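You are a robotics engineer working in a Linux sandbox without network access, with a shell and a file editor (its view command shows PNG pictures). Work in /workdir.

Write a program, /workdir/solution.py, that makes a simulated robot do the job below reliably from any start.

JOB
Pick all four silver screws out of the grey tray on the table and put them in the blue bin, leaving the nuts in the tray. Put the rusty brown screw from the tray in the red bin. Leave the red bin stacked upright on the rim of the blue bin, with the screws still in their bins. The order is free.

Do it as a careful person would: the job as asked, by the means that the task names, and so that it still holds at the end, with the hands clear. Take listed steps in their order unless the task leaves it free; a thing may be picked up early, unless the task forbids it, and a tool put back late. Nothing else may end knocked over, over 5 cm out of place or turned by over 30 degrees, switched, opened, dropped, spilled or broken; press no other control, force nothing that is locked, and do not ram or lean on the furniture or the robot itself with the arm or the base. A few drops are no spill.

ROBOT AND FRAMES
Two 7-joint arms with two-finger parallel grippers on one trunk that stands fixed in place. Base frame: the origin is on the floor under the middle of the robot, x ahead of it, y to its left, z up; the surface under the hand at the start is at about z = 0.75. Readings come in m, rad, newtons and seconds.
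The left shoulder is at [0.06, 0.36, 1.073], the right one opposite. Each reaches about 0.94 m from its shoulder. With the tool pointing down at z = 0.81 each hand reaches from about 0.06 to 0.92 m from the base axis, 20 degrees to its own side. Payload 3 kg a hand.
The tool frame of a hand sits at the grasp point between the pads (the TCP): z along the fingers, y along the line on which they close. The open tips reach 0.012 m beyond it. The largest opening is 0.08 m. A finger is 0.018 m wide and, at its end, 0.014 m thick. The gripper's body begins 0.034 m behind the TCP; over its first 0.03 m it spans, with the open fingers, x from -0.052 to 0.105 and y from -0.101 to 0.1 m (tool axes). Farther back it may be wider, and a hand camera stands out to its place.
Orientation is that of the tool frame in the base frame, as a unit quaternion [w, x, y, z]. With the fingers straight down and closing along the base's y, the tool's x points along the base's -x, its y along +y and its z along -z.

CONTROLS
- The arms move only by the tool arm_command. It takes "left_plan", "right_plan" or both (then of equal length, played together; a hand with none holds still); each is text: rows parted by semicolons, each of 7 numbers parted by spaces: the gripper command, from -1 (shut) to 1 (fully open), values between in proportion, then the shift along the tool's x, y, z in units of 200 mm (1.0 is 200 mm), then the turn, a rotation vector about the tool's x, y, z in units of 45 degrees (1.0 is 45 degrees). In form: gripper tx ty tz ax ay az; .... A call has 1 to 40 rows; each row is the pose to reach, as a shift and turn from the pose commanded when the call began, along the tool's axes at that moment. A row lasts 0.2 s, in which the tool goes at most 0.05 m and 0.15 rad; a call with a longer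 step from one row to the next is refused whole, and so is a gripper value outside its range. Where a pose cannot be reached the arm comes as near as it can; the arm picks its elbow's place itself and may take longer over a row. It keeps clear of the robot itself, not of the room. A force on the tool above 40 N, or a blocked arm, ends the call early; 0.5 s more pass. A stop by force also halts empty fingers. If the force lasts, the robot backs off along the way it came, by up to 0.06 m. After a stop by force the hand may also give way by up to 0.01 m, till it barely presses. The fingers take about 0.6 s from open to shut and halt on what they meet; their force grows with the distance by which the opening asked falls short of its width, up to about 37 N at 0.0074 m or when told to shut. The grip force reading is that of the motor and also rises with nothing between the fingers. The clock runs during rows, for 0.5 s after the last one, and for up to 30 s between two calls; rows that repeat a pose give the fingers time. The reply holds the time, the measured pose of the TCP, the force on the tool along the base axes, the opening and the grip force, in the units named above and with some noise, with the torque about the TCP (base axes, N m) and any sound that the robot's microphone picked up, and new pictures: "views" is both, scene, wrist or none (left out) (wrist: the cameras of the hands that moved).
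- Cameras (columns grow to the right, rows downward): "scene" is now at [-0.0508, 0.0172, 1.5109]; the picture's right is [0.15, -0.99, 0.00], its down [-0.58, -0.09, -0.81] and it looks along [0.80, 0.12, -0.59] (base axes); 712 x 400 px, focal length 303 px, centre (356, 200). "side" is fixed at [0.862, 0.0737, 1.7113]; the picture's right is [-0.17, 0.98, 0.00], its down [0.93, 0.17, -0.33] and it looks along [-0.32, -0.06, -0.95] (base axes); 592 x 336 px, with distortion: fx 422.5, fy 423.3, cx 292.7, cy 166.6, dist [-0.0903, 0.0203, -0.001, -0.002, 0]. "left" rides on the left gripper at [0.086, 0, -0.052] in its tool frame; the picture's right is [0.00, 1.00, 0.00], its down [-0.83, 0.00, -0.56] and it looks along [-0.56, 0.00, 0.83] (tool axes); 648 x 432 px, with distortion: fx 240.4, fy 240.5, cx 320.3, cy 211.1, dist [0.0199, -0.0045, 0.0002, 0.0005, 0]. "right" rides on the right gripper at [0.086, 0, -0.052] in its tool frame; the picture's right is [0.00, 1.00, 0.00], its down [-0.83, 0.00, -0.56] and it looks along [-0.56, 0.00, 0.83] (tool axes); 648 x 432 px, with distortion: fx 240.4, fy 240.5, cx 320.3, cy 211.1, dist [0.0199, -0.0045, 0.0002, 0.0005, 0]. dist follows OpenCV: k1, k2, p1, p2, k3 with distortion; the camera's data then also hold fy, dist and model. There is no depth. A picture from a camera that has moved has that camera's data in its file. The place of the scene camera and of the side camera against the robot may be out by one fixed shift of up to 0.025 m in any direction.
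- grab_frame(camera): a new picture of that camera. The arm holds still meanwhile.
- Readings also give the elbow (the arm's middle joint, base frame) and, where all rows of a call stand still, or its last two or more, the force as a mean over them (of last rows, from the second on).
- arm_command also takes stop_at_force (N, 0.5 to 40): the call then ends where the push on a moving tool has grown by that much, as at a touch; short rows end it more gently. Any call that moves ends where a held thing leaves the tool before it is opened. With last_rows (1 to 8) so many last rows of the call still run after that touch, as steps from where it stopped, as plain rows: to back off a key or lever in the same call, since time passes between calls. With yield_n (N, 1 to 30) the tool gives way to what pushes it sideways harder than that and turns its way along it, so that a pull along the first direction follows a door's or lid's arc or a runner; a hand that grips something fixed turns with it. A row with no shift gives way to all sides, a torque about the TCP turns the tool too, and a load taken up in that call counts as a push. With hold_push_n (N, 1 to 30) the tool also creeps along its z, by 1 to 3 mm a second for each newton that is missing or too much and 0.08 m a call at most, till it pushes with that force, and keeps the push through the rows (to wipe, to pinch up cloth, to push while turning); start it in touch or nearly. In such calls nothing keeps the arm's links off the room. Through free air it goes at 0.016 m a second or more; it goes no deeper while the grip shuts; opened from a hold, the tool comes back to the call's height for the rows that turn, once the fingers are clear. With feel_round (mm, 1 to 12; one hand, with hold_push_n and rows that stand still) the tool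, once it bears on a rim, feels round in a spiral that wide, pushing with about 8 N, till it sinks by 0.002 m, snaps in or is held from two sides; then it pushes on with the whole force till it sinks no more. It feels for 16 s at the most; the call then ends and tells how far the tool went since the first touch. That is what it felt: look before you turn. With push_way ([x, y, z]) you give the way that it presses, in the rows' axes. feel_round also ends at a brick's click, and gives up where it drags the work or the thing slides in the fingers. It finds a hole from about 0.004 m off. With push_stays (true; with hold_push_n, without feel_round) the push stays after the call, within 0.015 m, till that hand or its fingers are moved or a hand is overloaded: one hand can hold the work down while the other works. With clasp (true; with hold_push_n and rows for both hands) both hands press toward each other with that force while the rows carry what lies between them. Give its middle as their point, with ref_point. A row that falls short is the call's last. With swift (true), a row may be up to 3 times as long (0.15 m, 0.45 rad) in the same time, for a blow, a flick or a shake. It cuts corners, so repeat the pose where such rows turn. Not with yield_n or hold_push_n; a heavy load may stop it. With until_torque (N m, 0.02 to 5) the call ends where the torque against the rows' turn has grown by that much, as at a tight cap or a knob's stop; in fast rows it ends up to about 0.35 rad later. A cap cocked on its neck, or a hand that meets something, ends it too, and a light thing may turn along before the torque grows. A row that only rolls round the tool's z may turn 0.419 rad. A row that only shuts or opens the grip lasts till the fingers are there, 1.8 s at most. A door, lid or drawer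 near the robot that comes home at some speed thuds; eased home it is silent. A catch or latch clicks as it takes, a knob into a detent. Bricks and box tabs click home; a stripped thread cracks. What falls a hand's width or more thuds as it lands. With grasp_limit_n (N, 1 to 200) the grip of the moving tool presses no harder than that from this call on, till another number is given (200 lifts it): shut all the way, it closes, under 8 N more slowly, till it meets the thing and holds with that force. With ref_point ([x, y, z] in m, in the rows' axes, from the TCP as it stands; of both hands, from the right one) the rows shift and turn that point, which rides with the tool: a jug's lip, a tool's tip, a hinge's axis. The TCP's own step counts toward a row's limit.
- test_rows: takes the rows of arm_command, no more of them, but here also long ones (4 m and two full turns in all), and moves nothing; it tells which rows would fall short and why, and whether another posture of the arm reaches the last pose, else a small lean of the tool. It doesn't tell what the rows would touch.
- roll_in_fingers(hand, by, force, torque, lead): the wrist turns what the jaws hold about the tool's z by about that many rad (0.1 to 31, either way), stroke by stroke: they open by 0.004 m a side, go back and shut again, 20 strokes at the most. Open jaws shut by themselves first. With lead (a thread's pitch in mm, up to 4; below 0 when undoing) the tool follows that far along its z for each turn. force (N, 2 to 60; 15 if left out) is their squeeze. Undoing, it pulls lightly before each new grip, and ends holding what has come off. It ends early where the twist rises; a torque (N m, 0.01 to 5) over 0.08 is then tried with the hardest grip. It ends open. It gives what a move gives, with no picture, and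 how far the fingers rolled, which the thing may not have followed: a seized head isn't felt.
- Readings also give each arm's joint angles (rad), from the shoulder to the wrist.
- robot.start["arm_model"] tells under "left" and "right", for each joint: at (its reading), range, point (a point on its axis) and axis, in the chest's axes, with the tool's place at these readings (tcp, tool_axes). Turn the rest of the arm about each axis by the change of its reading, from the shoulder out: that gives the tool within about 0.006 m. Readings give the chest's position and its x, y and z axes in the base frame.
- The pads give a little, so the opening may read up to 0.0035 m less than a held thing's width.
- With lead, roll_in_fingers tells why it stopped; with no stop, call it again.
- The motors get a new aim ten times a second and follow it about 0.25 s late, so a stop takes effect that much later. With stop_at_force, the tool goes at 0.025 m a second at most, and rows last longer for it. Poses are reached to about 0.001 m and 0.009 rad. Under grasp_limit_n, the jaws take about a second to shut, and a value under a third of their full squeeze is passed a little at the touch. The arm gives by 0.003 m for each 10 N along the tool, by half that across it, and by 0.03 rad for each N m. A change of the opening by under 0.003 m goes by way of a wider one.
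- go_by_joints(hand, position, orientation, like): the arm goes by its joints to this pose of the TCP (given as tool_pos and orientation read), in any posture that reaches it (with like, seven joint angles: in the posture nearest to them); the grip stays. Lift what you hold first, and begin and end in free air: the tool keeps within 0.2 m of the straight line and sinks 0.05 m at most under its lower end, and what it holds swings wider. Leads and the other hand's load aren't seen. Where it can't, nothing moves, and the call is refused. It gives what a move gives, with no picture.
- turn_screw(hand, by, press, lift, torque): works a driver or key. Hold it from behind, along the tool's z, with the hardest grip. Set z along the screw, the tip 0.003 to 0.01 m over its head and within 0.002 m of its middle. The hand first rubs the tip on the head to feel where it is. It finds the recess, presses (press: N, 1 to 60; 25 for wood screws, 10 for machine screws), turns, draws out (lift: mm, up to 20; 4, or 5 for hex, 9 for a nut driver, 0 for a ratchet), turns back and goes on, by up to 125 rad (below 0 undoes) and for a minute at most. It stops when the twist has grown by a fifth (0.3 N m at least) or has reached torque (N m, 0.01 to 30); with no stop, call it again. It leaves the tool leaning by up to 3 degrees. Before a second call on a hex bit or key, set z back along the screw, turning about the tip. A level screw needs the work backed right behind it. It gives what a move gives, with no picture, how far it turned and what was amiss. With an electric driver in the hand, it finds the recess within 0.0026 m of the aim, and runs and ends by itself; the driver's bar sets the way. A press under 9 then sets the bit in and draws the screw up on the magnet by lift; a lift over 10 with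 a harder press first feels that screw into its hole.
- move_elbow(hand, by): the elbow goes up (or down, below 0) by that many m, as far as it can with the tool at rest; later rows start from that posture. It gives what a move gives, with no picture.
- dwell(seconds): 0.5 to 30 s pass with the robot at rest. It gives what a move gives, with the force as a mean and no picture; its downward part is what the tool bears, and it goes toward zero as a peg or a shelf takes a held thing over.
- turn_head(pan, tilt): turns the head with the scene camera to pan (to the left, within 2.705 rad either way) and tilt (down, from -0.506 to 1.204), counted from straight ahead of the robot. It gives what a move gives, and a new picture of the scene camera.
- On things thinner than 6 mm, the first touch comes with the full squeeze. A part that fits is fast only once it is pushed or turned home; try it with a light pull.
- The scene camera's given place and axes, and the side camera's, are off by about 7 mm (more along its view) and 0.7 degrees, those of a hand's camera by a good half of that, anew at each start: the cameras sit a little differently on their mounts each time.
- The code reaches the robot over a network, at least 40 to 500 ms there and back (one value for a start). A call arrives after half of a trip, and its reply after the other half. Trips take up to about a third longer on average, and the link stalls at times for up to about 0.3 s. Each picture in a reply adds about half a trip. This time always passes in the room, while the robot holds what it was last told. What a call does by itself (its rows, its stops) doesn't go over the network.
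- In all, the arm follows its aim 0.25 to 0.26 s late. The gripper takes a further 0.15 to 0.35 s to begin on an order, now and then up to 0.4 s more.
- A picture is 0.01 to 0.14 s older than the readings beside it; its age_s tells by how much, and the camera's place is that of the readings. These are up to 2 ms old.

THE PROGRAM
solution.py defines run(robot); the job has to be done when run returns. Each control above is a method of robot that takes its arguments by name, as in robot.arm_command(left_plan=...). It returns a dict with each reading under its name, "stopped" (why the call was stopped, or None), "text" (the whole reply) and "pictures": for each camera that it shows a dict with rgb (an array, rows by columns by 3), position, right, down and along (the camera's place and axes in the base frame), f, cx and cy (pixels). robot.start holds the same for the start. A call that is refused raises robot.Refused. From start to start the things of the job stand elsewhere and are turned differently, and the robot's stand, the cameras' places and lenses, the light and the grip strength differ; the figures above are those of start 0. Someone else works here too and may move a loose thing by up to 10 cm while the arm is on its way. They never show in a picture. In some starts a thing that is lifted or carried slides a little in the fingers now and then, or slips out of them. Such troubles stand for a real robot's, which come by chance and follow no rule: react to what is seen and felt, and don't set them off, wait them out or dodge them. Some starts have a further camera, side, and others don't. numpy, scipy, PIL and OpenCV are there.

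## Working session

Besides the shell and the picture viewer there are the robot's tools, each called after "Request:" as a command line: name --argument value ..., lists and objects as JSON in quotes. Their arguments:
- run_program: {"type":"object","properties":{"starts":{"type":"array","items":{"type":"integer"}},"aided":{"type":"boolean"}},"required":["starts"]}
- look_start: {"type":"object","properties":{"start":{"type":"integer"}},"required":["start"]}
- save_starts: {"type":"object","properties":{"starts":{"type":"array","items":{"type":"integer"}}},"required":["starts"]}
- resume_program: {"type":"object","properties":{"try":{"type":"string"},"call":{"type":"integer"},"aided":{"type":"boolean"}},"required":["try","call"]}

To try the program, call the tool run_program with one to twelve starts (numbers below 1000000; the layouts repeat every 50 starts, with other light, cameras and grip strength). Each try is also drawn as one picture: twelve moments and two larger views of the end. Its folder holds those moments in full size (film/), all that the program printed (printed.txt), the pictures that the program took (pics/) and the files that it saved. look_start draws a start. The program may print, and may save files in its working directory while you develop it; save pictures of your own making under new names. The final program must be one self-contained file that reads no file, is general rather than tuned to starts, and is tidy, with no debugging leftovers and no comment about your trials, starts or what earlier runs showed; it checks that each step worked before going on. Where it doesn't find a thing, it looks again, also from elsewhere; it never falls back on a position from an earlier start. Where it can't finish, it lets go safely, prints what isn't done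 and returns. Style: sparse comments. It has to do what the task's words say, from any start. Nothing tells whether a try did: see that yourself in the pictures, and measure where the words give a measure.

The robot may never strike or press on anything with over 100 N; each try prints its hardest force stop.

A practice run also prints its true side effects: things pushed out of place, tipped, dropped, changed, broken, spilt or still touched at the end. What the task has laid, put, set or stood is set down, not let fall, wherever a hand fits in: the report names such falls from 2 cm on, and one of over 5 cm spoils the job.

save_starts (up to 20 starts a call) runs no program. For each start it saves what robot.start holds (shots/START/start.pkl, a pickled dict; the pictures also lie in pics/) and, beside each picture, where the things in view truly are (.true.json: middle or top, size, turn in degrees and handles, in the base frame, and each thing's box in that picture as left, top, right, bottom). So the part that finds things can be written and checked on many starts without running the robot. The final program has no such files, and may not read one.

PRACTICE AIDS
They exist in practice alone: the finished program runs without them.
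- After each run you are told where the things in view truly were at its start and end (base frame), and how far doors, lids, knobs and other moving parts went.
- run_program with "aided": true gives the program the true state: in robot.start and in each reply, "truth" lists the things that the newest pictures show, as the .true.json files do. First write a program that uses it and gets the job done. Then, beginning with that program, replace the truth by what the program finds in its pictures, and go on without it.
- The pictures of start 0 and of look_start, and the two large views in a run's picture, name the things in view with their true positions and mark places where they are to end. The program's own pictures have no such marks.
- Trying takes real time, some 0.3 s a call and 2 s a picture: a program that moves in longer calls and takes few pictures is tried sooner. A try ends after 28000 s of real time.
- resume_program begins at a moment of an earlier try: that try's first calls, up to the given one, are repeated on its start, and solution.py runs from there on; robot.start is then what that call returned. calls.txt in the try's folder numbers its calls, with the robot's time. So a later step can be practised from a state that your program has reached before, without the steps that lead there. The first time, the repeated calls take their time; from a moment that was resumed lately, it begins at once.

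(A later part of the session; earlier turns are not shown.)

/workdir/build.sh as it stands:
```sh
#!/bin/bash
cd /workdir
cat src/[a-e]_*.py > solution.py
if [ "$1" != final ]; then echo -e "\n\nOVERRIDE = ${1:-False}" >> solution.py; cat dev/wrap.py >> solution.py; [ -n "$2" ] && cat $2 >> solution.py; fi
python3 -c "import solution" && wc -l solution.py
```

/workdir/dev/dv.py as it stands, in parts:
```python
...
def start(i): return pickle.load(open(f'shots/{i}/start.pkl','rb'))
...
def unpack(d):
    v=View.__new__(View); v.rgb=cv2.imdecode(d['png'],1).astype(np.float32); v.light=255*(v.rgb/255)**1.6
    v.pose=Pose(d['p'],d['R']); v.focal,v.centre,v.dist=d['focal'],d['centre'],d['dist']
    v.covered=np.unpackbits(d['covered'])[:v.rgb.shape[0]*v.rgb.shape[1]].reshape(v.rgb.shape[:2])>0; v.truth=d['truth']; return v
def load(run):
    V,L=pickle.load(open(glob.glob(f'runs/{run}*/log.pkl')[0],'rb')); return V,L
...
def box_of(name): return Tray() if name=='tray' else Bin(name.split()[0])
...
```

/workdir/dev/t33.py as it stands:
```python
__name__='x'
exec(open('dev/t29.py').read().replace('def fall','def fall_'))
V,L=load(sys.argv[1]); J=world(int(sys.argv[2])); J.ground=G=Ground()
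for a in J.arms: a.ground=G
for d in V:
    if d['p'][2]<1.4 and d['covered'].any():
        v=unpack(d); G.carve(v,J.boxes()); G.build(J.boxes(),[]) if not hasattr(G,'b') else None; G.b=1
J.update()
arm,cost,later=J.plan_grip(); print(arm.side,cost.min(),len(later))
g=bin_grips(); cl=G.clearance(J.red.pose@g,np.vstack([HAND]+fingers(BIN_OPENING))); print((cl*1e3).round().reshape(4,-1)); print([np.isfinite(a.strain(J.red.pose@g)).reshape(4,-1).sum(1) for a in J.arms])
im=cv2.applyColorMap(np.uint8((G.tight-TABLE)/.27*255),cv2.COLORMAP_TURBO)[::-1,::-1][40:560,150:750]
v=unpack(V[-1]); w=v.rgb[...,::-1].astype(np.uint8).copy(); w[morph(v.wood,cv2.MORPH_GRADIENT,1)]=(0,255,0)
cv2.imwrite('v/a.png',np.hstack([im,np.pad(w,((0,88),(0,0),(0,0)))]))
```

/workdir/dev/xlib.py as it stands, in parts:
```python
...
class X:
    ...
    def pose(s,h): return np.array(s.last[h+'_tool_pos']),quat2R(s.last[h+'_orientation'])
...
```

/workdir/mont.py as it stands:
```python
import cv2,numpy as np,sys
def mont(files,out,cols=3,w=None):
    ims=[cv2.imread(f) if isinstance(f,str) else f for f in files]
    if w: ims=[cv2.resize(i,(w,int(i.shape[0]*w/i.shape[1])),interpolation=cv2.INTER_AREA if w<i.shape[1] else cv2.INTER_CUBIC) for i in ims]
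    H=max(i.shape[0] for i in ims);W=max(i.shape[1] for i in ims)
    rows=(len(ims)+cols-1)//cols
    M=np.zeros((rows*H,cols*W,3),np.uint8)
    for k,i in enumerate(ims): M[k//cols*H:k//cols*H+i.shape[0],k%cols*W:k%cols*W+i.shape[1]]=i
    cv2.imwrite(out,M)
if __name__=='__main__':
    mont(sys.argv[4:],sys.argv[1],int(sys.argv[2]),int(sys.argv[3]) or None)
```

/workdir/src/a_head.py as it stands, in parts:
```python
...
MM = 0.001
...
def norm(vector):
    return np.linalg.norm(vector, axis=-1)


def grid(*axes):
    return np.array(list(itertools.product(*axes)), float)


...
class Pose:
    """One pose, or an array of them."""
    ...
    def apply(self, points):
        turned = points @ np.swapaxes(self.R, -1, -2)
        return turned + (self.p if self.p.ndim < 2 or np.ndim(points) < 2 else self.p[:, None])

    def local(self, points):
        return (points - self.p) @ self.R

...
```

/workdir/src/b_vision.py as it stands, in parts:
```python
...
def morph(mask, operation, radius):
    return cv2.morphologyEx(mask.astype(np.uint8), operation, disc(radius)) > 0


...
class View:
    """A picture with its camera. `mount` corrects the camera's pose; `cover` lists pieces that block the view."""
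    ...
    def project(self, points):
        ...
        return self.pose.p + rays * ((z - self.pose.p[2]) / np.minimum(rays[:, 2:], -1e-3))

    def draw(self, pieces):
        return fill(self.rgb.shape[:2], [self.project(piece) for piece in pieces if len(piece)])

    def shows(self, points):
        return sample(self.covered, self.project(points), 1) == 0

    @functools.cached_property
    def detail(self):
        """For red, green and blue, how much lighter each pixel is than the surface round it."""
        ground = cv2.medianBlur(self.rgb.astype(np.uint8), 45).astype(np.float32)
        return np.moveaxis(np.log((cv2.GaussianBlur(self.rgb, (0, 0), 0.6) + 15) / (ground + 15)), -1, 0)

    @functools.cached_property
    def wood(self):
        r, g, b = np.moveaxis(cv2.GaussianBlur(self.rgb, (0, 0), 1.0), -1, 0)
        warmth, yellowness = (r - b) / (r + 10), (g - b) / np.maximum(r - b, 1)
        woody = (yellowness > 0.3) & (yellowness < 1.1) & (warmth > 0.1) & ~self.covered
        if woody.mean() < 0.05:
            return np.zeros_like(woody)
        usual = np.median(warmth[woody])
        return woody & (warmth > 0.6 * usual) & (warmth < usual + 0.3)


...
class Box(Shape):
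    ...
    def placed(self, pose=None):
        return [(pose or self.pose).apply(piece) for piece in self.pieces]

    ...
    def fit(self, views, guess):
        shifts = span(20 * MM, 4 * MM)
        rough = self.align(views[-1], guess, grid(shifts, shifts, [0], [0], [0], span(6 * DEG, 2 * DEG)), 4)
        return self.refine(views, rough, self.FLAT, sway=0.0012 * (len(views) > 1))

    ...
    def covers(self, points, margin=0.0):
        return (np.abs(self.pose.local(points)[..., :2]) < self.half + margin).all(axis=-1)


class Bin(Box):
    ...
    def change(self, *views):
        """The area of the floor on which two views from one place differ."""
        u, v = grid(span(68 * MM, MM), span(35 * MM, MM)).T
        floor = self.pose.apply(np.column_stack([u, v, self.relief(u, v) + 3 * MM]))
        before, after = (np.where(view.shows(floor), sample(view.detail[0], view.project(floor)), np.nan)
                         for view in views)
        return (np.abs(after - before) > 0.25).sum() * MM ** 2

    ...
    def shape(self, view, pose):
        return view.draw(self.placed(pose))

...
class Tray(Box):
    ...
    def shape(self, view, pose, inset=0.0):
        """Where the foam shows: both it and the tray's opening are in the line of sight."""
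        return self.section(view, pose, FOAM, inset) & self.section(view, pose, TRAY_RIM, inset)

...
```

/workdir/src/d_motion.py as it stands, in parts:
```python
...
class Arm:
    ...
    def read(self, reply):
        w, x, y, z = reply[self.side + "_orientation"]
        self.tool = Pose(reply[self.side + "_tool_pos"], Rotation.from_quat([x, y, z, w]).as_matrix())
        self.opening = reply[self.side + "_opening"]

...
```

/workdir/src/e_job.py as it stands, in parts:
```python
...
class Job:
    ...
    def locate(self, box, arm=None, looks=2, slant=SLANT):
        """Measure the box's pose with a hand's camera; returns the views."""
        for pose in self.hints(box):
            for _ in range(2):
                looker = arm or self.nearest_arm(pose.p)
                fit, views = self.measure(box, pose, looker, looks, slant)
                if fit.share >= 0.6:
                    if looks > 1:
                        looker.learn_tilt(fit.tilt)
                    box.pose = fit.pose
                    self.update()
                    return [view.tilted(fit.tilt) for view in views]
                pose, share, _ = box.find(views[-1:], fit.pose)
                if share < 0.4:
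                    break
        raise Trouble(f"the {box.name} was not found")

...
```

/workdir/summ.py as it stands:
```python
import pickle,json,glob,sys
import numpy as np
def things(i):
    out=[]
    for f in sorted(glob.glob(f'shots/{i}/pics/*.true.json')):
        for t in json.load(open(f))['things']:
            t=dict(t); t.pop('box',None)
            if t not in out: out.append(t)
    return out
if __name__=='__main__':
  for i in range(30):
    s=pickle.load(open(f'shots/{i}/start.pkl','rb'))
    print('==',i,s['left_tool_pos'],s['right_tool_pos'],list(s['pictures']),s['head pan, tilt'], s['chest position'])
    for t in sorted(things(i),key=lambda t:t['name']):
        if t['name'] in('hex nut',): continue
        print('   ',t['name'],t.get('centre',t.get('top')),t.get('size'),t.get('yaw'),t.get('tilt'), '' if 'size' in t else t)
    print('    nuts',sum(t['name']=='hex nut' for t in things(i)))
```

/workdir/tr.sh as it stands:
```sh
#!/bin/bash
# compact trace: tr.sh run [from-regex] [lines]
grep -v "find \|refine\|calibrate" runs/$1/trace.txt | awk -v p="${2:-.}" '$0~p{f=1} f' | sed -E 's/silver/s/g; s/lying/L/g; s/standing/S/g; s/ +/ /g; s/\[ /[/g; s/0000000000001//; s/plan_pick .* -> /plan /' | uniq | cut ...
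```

View /workdir/v/a.png

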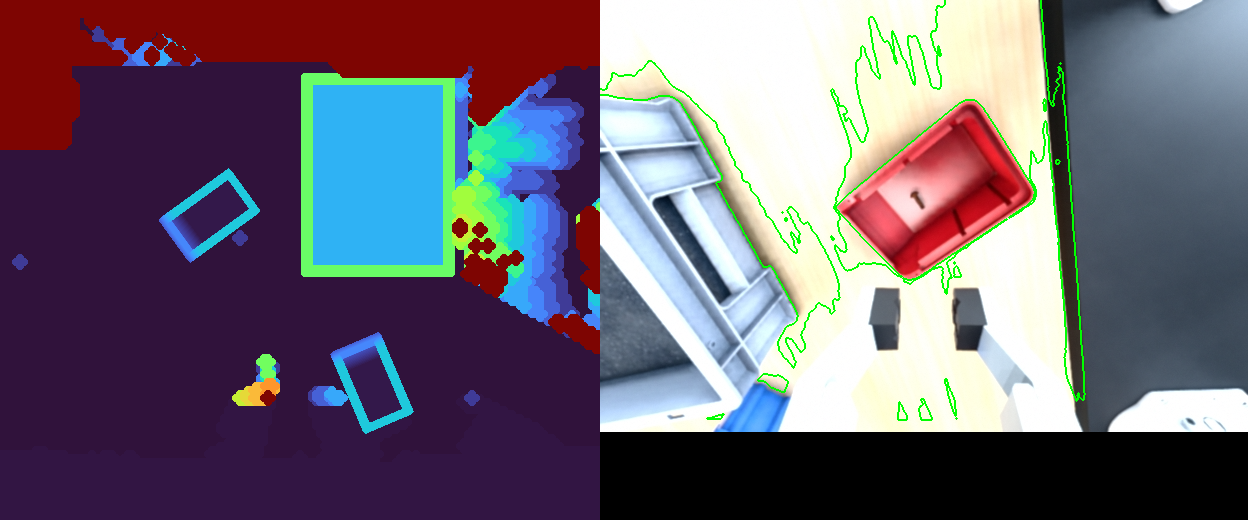

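```bash
cd /workdir; cat > dev/t35.py <<'E'
exec(open('dev/dv.py').read())
import collections
C=collections.Counter(); near={}
for i in range(30):
    T={}
    for f in glob.glob(f'shots/{i}/pics/*.true.json'):
        d=json.load(open(f)); d=d if isinstance(d,list) else d.get('things',d.get('truth'))
        for t in d: T[t['name']]=t
    for n,t in T.items():
        if 'screw' in n and 'driver' not in n or 'nut' in n: continue
        C[n]+=1
        if 'parts bin' in n and n[:3] in('red','blu') or 'tray' in n: continue
        c=np.array(t.get('centre',t.get('top',[9,9,9])))
        near.setdefault(n,[]).append((i,c.round(2).tolist(),t.get('size'),round(min(norm(c[:2]-T[b]['centre'][:2]) for b in ('red parts bin','blue parts bin') if b in T),2)))
print(C)
for n,l in near.items(): print(n,sorted(l,key=lambda q:q[3])[:2])
E
python3 dev/t35.py; cat shots/166/pics/000_scene.true.json | head -c 600
```

```text
Counter({'blue parts bin': 30, 'red parts bin': 30, "blue bin's stacking rim": 30, 'grey tray': 29, 'foam insert': 26, 'scale power key': 10, 'pick-up magnet': 9, 'scale tare key': 8, 'counting scale': 5, 'top right small parts cabinet drawer': 4, 'scale part dial': 2, 'middle right small parts cabinet drawer': 1})
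blue bin's stacking rim [(0, [0.67, 0.18, 0.82], [0.102, 0.172], np.float64(0.0)), (1, [0.64, 0.2, 0.82], [0.102, 0.172], np.float64(0.0))]
foam insert [(1, [0.71, -0.05, 0.78], [0.267, 0.365, 0.061], np.float64(0.26)), (20, [0.75, 0.17, 0.78], [0.267, 0.365, 0.061], np.float64(0.27))]
scale power key [(16, [0.47, -0.6, 0.78], None, np.float64(0.46)), (18, [0.52, -0.5, 0.78], None, np.float64(0.51))]
scale tare key [(18, [0.52, -0.54, 0.78], None, np.float64(0.54)), (23, [0.47, -0.58, 0.78], None, np.float64(0.57))]
top right small parts cabinet drawer [(6, [0.89, 0.55, 0.94], None, np.float64(0.25)), (21, [0.89, 0.55, 0.94], None, np.float64(0.27))]
pick-up magnet [(27, [0.58, 0.56, 0.78], [0.027, 0.027, 0.066], np.float64(0.15)), (10, [0.58, 0.51, 0.78], [0.027, 0.027, 0.066], np.float64(0.17))]
counting scale [(23, [0.57, -0.62, 0.78], [0.2, 0.24, 0.064], np.float64(0.64)), (24, [0.57, -0.62, 0.78], [0.2, 0.24, 0.064], np.float64(0.64))]
middle right small parts cabinet drawer [(21, [0.89, 0.55, 0.86], None, np.float64(0.27))]
scale part dial [(23, [0.48, -0.69, 0.79], None, np.float64(0.68)), (24, [0.48, -0.69, 0.79], None, np.float64(0.68))]
{"time_s": 0.0, "things": [{"name": "button head screw", "centre": [0.7, -0.116, 0.826], "size": [0.012, 0.012, 0.024], "yaw": -90.0, "tilt": 0, "foot_top_z": [0.814, 0.838]}, {"name": "blue parts bin", "centre": [0.669, 0.161, 0.787], "size": [0.102, 0.17, 0.075], "yaw": -144.0, "tilt": 0, "foot_top_z": [0.75, 0.825], "box": [215, 148, 267, 195]}, {"name": "button head screw", "centre": [0.688, -0.236, 0.819], "size": [0.012, 0.012, 0.024], "yaw": -90.0, "tilt": 98, "foot_top_z": [0.811, 0.826]}, {"name": "button head screw", "centre": [0.76, -0.236, 0.826], "size": [0.012, 0.012, 0.024], "ya
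```

```bash
cd /workdir; cat > dev/t36.py <<'E'
exec(open('dev/dv.py').read())
import os
rows=[]
for i in sorted(map(int,os.listdir('shots'))):
    s=start(i)
    for h in('left','right'):
        v=View(s['pictures'][h]); r,g,b=np.moveaxis(v.rgb,-1,0)
        rows.append(((np.minimum(r,g)>248).mean(),i,h,v.wood.mean(),np.percentile(r[v.wood],75) if v.wood.any() else 0))
rows.sort(reverse=True)
print([(round(a,2),i,h,round(w,2),int(p)) for a,i,h,w,p in rows[:24]])
ims=[]
for a,i,h,w,p in rows[:9]:
    v=View(start(i)['pictures'][h]); im=v.rgb[...,::-1].astype(np.uint8).copy(); im[morph(v.wood,cv2.MORPH_GRADIENT,1)]=(0,200,0); ims.append(cv2.resize(im,(486,324)))
cv2.imwrite('v/a.png',np.vstack([np.hstack(ims[k:k+3]) for k in(0,3,6)]))
E
python3 dev/t36.py | sed 's/np.float64//g'
```

```text
[((0.59), 166, 'right', (0.15), 255), ((0.5), 17, 'right', (0.34), 255), ((0.31), 8, 'right', (0.54), 255), ((0.14), 157, 'right', (0.31), 255), ((0.12), 223, 'left', (0.55), 255), ((0.1), 1, 'right', (0.46), 255), ((0.05), 222, 'left', (0.42), 255), ((0.04), 152, 'left', (0.53), 255), ((0.04), 16, 'right', (0.46), 254), ((0.04), 155, 'left', (0.53), 255), ((0.04), 6, 'right', (0.38), 255), ((0.04), 224, 'right', (0.41), 253), ((0.03), 158, 'right', (0.51), 254), ((0.02), 178, 'left', (0.46), 255), ((0.02), 164, 'right', (0.38), 248), ((0.02), 17, 'left', (0.39), 255), ((0.02), 151, 'right', (0.35), 239), ((0.02), 173, 'right', (0.44), 234), ((0.02), 6, 'left', (0.51), 255), ((0.02), 20, 'left', (0.48), 255), ((0.01), 150, 'left', (0.38), 252), ((0.01), 164, 'left', (0.5), 245), ((0.01), 0, 'right', (0.36), 233), ((0.01), 7, 'right', (0.3), 234)]
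```

View /workdir/v/a.png

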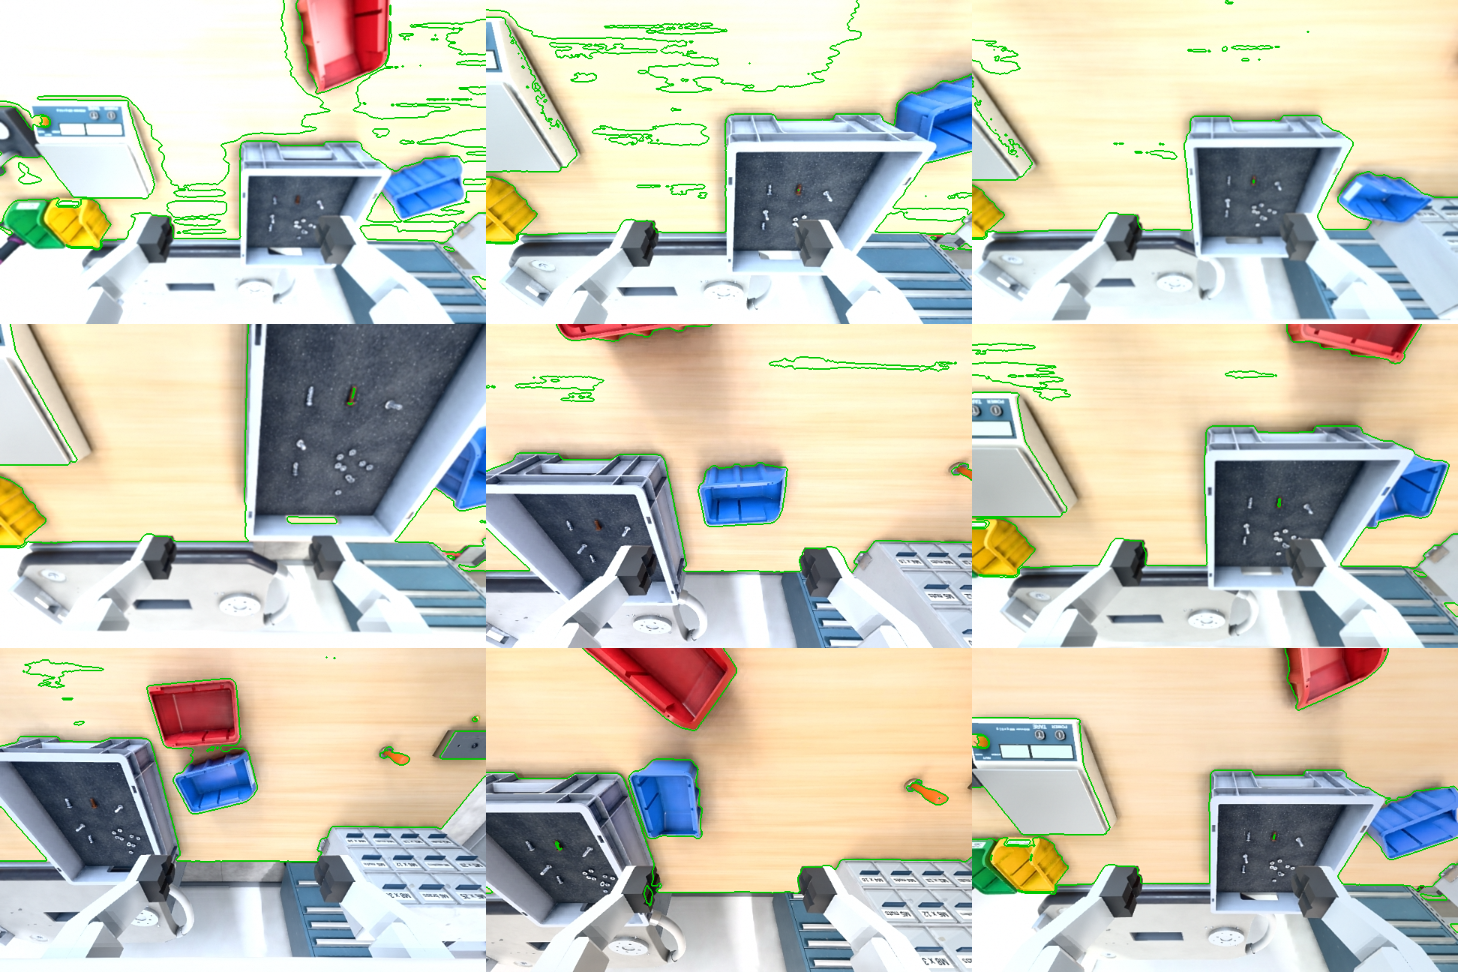

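```bash
cd /workdir; python3 - <<'E'
import sys; sys.path.insert(0,'dev'); from sub import sub
sub('a','''        if woody.mean() < 0.05:
            return np.zeros_like(woody)
        usual = np.median(warmth[woody])
        return woody & (warmth > 0.6 * usual) & (warmth < usual + 0.3)
''','XX') if False else None
sub('b','''        if woody.mean() < 0.05:
            return np.zeros_like(woody)
        usual = np.median(warmth[woody])
        return woody & (warmth > 0.6 * usual) & (warmth < usual + 0.3)
''','''        burnt = morph((r > 250) & (g > 235) & (b <= g + 1) & ~self.covered, cv2.MORPH_OPEN, 4)
        if woody.mean() < 0.05:
            return burnt & (burnt.mean() > 0.2)
        usual = np.median(warmth[woody])
        return woody & (warmth > 0.6 * usual) & (warmth < usual + 0.3) | burnt & (np.percentile(r[woody], 75) > 250)
''')
E
python3 dev/t36.py >/dev/null; cp v/a.png v/b.png; python3 dev/t33.py 029_start166 16; python3 -c "
import cv2,numpy as np
a=cv2.imread('/workdir/v/a.png');b=cv2.imread('/workdir/v/b.png')[:648]
b=cv2.resize(b,(a.shape[1],int(b.shape[0]*a.shape[1]/b.shape[1])))
cv2.imwrite('/workdir/v/a.png',np.vstack([a,b]))"
```

```text
left 0.006865837483846221 2
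[[ 2.  3.  5.  6.  7.  8.  9. 10.  9.  8.  7.  6.  3. -0. -4.]
 [ 2.  3.  5.  6.  7.  8.  9. 10.  9.  8.  7.  6.  3. -1. -5.]
 [ 2.  3.  5.  6.  7.  8.  9. 10.  9.  8.  7.  6.  3. -1. -4.]
 [ 2.  3.  5.  6.  7.  8.  9. 10.  9.  8.  7.  6.  3. -1. -5.]]
[array([15, 15, 15, 15]), array([15, 15, 15, 15])]
```

View /workdir/v/a.png

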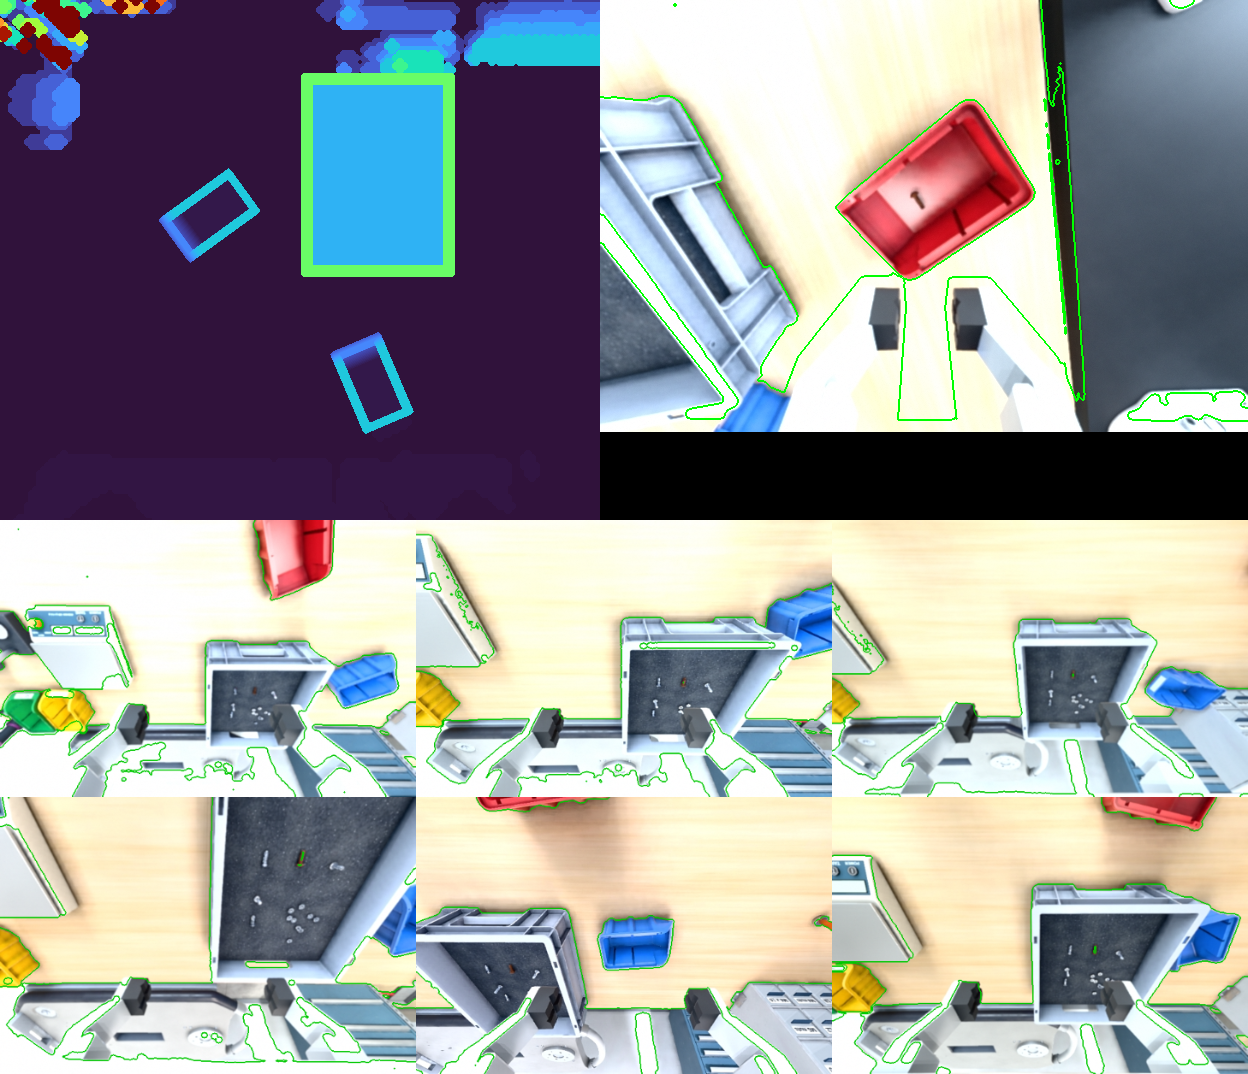

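```bash
cd /workdir; python3 - <<'E'
import sys; sys.path.insert(0,'dev'); from sub import sub
sub('b','''        burnt = morph((r > 250) & (g > 235) & (b <= g + 1) & ~self.covered, cv2.MORPH_OPEN, 4)
        if woody.mean() < 0.05:
            return burnt & (burnt.mean() > 0.2)
        usual = np.median(warmth[woody])
        return woody & (warmth > 0.6 * usual) & (warmth < usual + 0.3) | burnt & (np.percentile(r[woody], 75) > 250)
''','''        burnt = morph((r > 250) & (g > 235) & (b <= g + 1) & self.steep() & ~self.covered, cv2.MORPH_OPEN, 4)
        if woody.mean() < 0.05:
            return burnt & (burnt.mean() > 0.1)
        usual, overexposed = np.median(warmth[woody]), np.percentile(r[woody], 75) > 250
        return woody & (warmth > 0.6 * usual) & (warmth < usual + 0.3) | burnt & overexposed
''')
sub('b','''    @functools.cached_property
    def detail(self):''','''    def steep(self):
        """The pixels that look down at more than 45 degrees."""
        flat = (np.moveaxis(np.indices(self.covered.shape)[::-1], 0, -1) - self.centre) / self.focal
        rays = np.insert(flat, 2, 1, axis=2)
        return rays @ self.pose.R[2] < -0.7 * norm(rays)

    @functools.cached_property
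    def detail(self):''')
sub('b','''    def wood(self):
''','''    def wood(self):
        """Where the table shows; in an overexposed picture it may be burnt out to white."""
''')
E
python3 dev/t33.py 029_start166 16
```

```text
left 0.006865837483846221 2
[[ 2.  3.  5.  6.  7.  8.  9. 10.  9.  8.  7.  6.  3. -0. -4.]
 [ 2.  3.  5.  6.  7.  8.  9. 10.  9.  8.  7.  6.  3. -1. -5.]
 [ 2.  3.  5.  6.  7.  8.  9. 10.  9.  8.  7.  6.  3. -1. -4.]
 [ 2.  3.  5.  6.  7.  8.  9. 10.  9.  8.  7.  6.  3. -1. -5.]]
[array([15, 15, 15, 15]), array([15, 15, 15, 15])]
```

View /workdir/v/a.png

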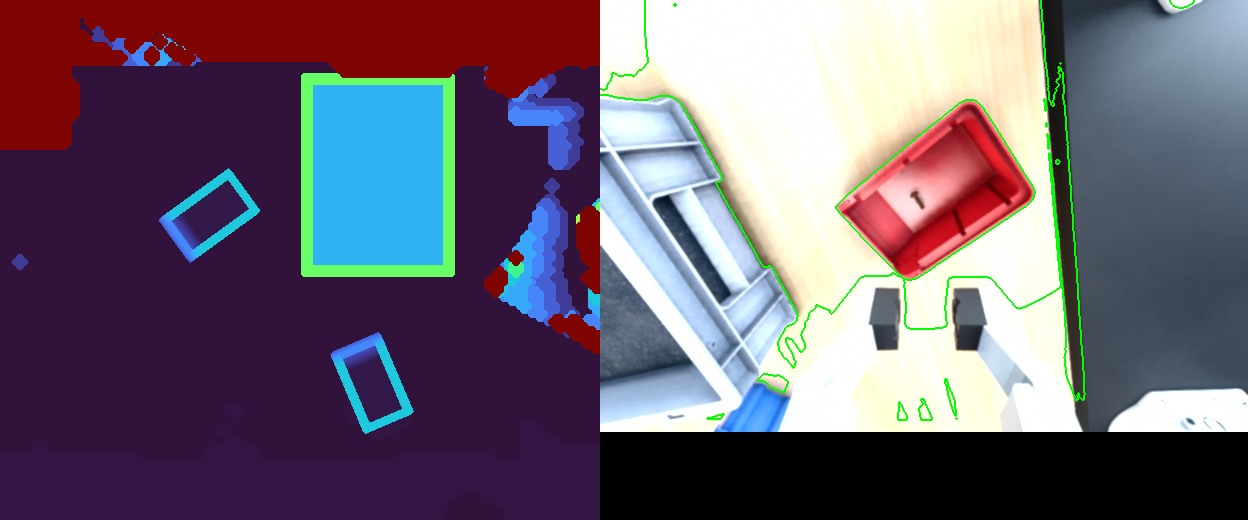

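```bash
cd /workdir; ./tr.sh 029_start165 "MOVED blue" 40
```

```text
MOVED blue
[341s] deposit (left, blue bin)
 feel left ([0.7436 0.3263 0.7832] yaw 83.8 p/r -0.0/-0.0, 3) -> False at [0.7434 0.3259 0.782 ] yaw 83.9 p/r 0.1/0.1 F [-0.9, 0.2, -0.3]
 set_grip left (0.0220) -> 0.0219
 change (v35, v37) 24
the screw has not arrived in the blue bin
[366s] survey (s)
 learn_tilt right ([0.0006 -0.0029 0.0055]) -> [-1.8897 -1.7656 1.5226]
 scan (v38, v39, v40) nuts 9 | L/rusty/0@[0.667 -0.05 ]:0.88 err 1.2
 scan (v41, v42) nuts 0 | 
 scan (v43, v44) nuts 0 | 
no s screw is in sight
[433s] survey (s)
 learn_tilt right ([-0.0004 -0.0004 -0.0004]) -> [-1.9883 -1.8728 1.4177]
 scan (v45, v46, v47) nuts 9 | L/rusty/0@[0.668 -0.049]:0.88 err 1.7
 scan (v48, v49) nuts 0 | L/s/350@[0.804 0.122]:0.84 err 0.6 | L/rusty/180@[0.81 0.264]:0.55 FALSE | L/rusty/350@[0.761 0.269]:0.55 FALSE
 scan (v50, v51) nuts 0 | 
[502s] pick (L/s/350@[0.804 0.122]:0.84)
no hand can take hold of the screw
[502s] survey (s)
 learn_tilt right ([-0.0001 -0.0018 0.0041]) -> [-2. -2.2308 2.237 ]
 scan (v52, v53, v54) nuts 9 | L/rusty/0@[0.667 -0.05 ]:0.88 err 1.3
 scan (v55, v56) nuts 0 | 
 scan (v57, v58) nuts 0 | 
no s screw is in sight
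[576s] survey (s)
 learn_tilt right ([-0.0008 -0.0012 -0.0002]) -> [-2.1306 -2.4337 2.2029]
 scan (v59, v60, v61) nuts 9 | L/rusty/0@[0.667 -0.049]:0.88 err 1.2
 scan (v62, v63) nuts 0 | L/s/350@[0.804 0.123]:0.82 err 1.0
 scan (v64, v65) nuts 0 | 
[642s] pick (L/s/350@[0.804 0.123]:0.82)
no hand can take hold of the screw
[642s] survey (s)
 learn_tilt right ([0. -0.0022 0.0044]) -> [-2.1276 -2.7421 2.828 ]
 scan (v66, v67, v68) nuts 9 | L/rusty/0@[0.667 -0.049]:0.90 err 1.5
 scan (v69, v70) nuts 0 | 
 scan (v71, v72) nuts 0 | 
no s screw is in sight
[712s] survey (s)
 learn_tilt right ([-0.0011 -0.0008 -0. ]) -> [-2.2605 -2.8443 2.8225]
```

```bash
cd /workdir; cat > dev/t37.py <<'E'
exec(open('dev/dv.py').read())
V,L=load(sys.argv[1]); ims=[]
for e in L:
    if e[0]=='change' and (len(sys.argv)<3 or str(e[2][0]) in sys.argv[2:]):
        b=box_of(e[1]); b.pose=Pose(*e[3]); vs=[unpack(V[k]) for k in e[2]]
        px=vs[0].project(np.vstack(b.placed())); x0,y0=np.maximum(px.min(0)-10,0).astype(int); x1,y1=(px.max(0)+10).astype(int)
        u,v=grid([-.068,.068],[-.035,.035]).T; fl=b.pose.apply(np.column_stack([u,v,0*u+.006]))
        row=[]
        for w in vs:
            im=w.rgb[...,::-1].astype(np.uint8).copy(); im[morph(w.covered,cv2.MORPH_GRADIENT,1)]=(0,255,0)
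            cv2.polylines(im,[w.project(fl)[[0,1,3,2]].round().astype(np.int32)],True,(0,255,255),1)
            row.append(cv2.resize(im[y0:y1,x0:x1],(520,400),interpolation=cv2.INTER_CUBIC))
        print(e[2],b.change(*vs)/MM**2,[(b.pose.local(np.array(t['centre']))*1e3).round().tolist() for t in vs[1].truth if 'screw' in t['name'] and b.covers(np.array(t['centre']))])
        ims.append(np.hstack(row))
cv2.imwrite('v/a.png',np.vstack(ims))
E
python3 dev/t37.py 029_start165 35; grep -n "v3[3-7]" runs/029_start165/trace.txt | cut -c1-200
```

```text
[35, 37] 24.0 [[38.0, -7.0, 15.0], [14.0, 1.0, 7.0], [23.0, -13.0, 7.0]]
64:    scan (v32, v33) nuts 0 | standing/silver/0@[0.678 0.008]:0.86 err 0.7
66:    scan (v34) nuts 0 | standing/silver/0@[0.678 0.008]:0.89 err 0.7
72:    find blue bin ((v35), [0.7168 0.2493 0.75  ] yaw 173.7 p/r -0.0/0.0) -> ([0.7803 0.3144 0.75  ] yaw 173.6 p/r -0.0/0.0, 0.8500, [0. 0. 0.])
73:    refine blue bin (v36) step [1.775  0.1359 0.     0.     0.     3.8309] share 0.94
76:    change (v35, v37) 24
```

View /workdir/v/a.png

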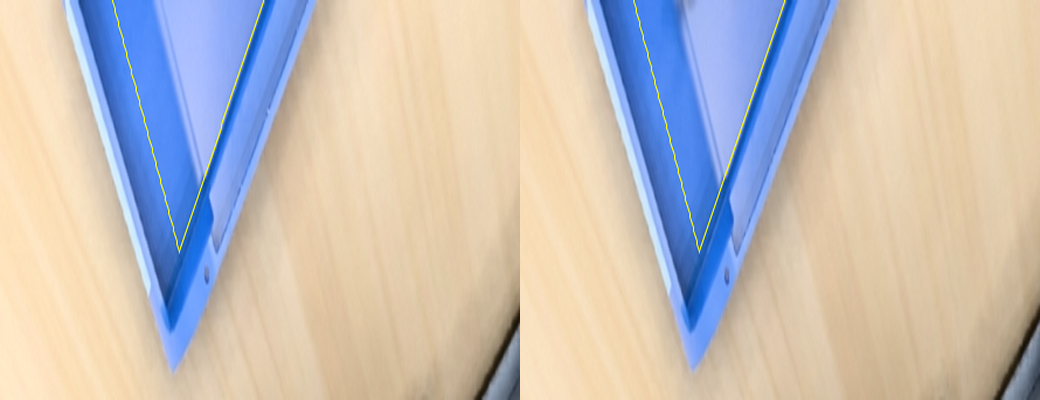

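```bash
cd /workdir; python3 - <<'E'
import sys; sys.path.insert(0,'dev'); from sub import sub
sub('e','''                if fit.share >= 0.6:
                    if looks > 1:''','''                if fit.share >= 0.6 and (looks > 1 or norm(fit.pose.p - pose.p) < 0.015):
                    if looks > 1:''')
E
./build.sh False
```

```text
1566 solution.py
```

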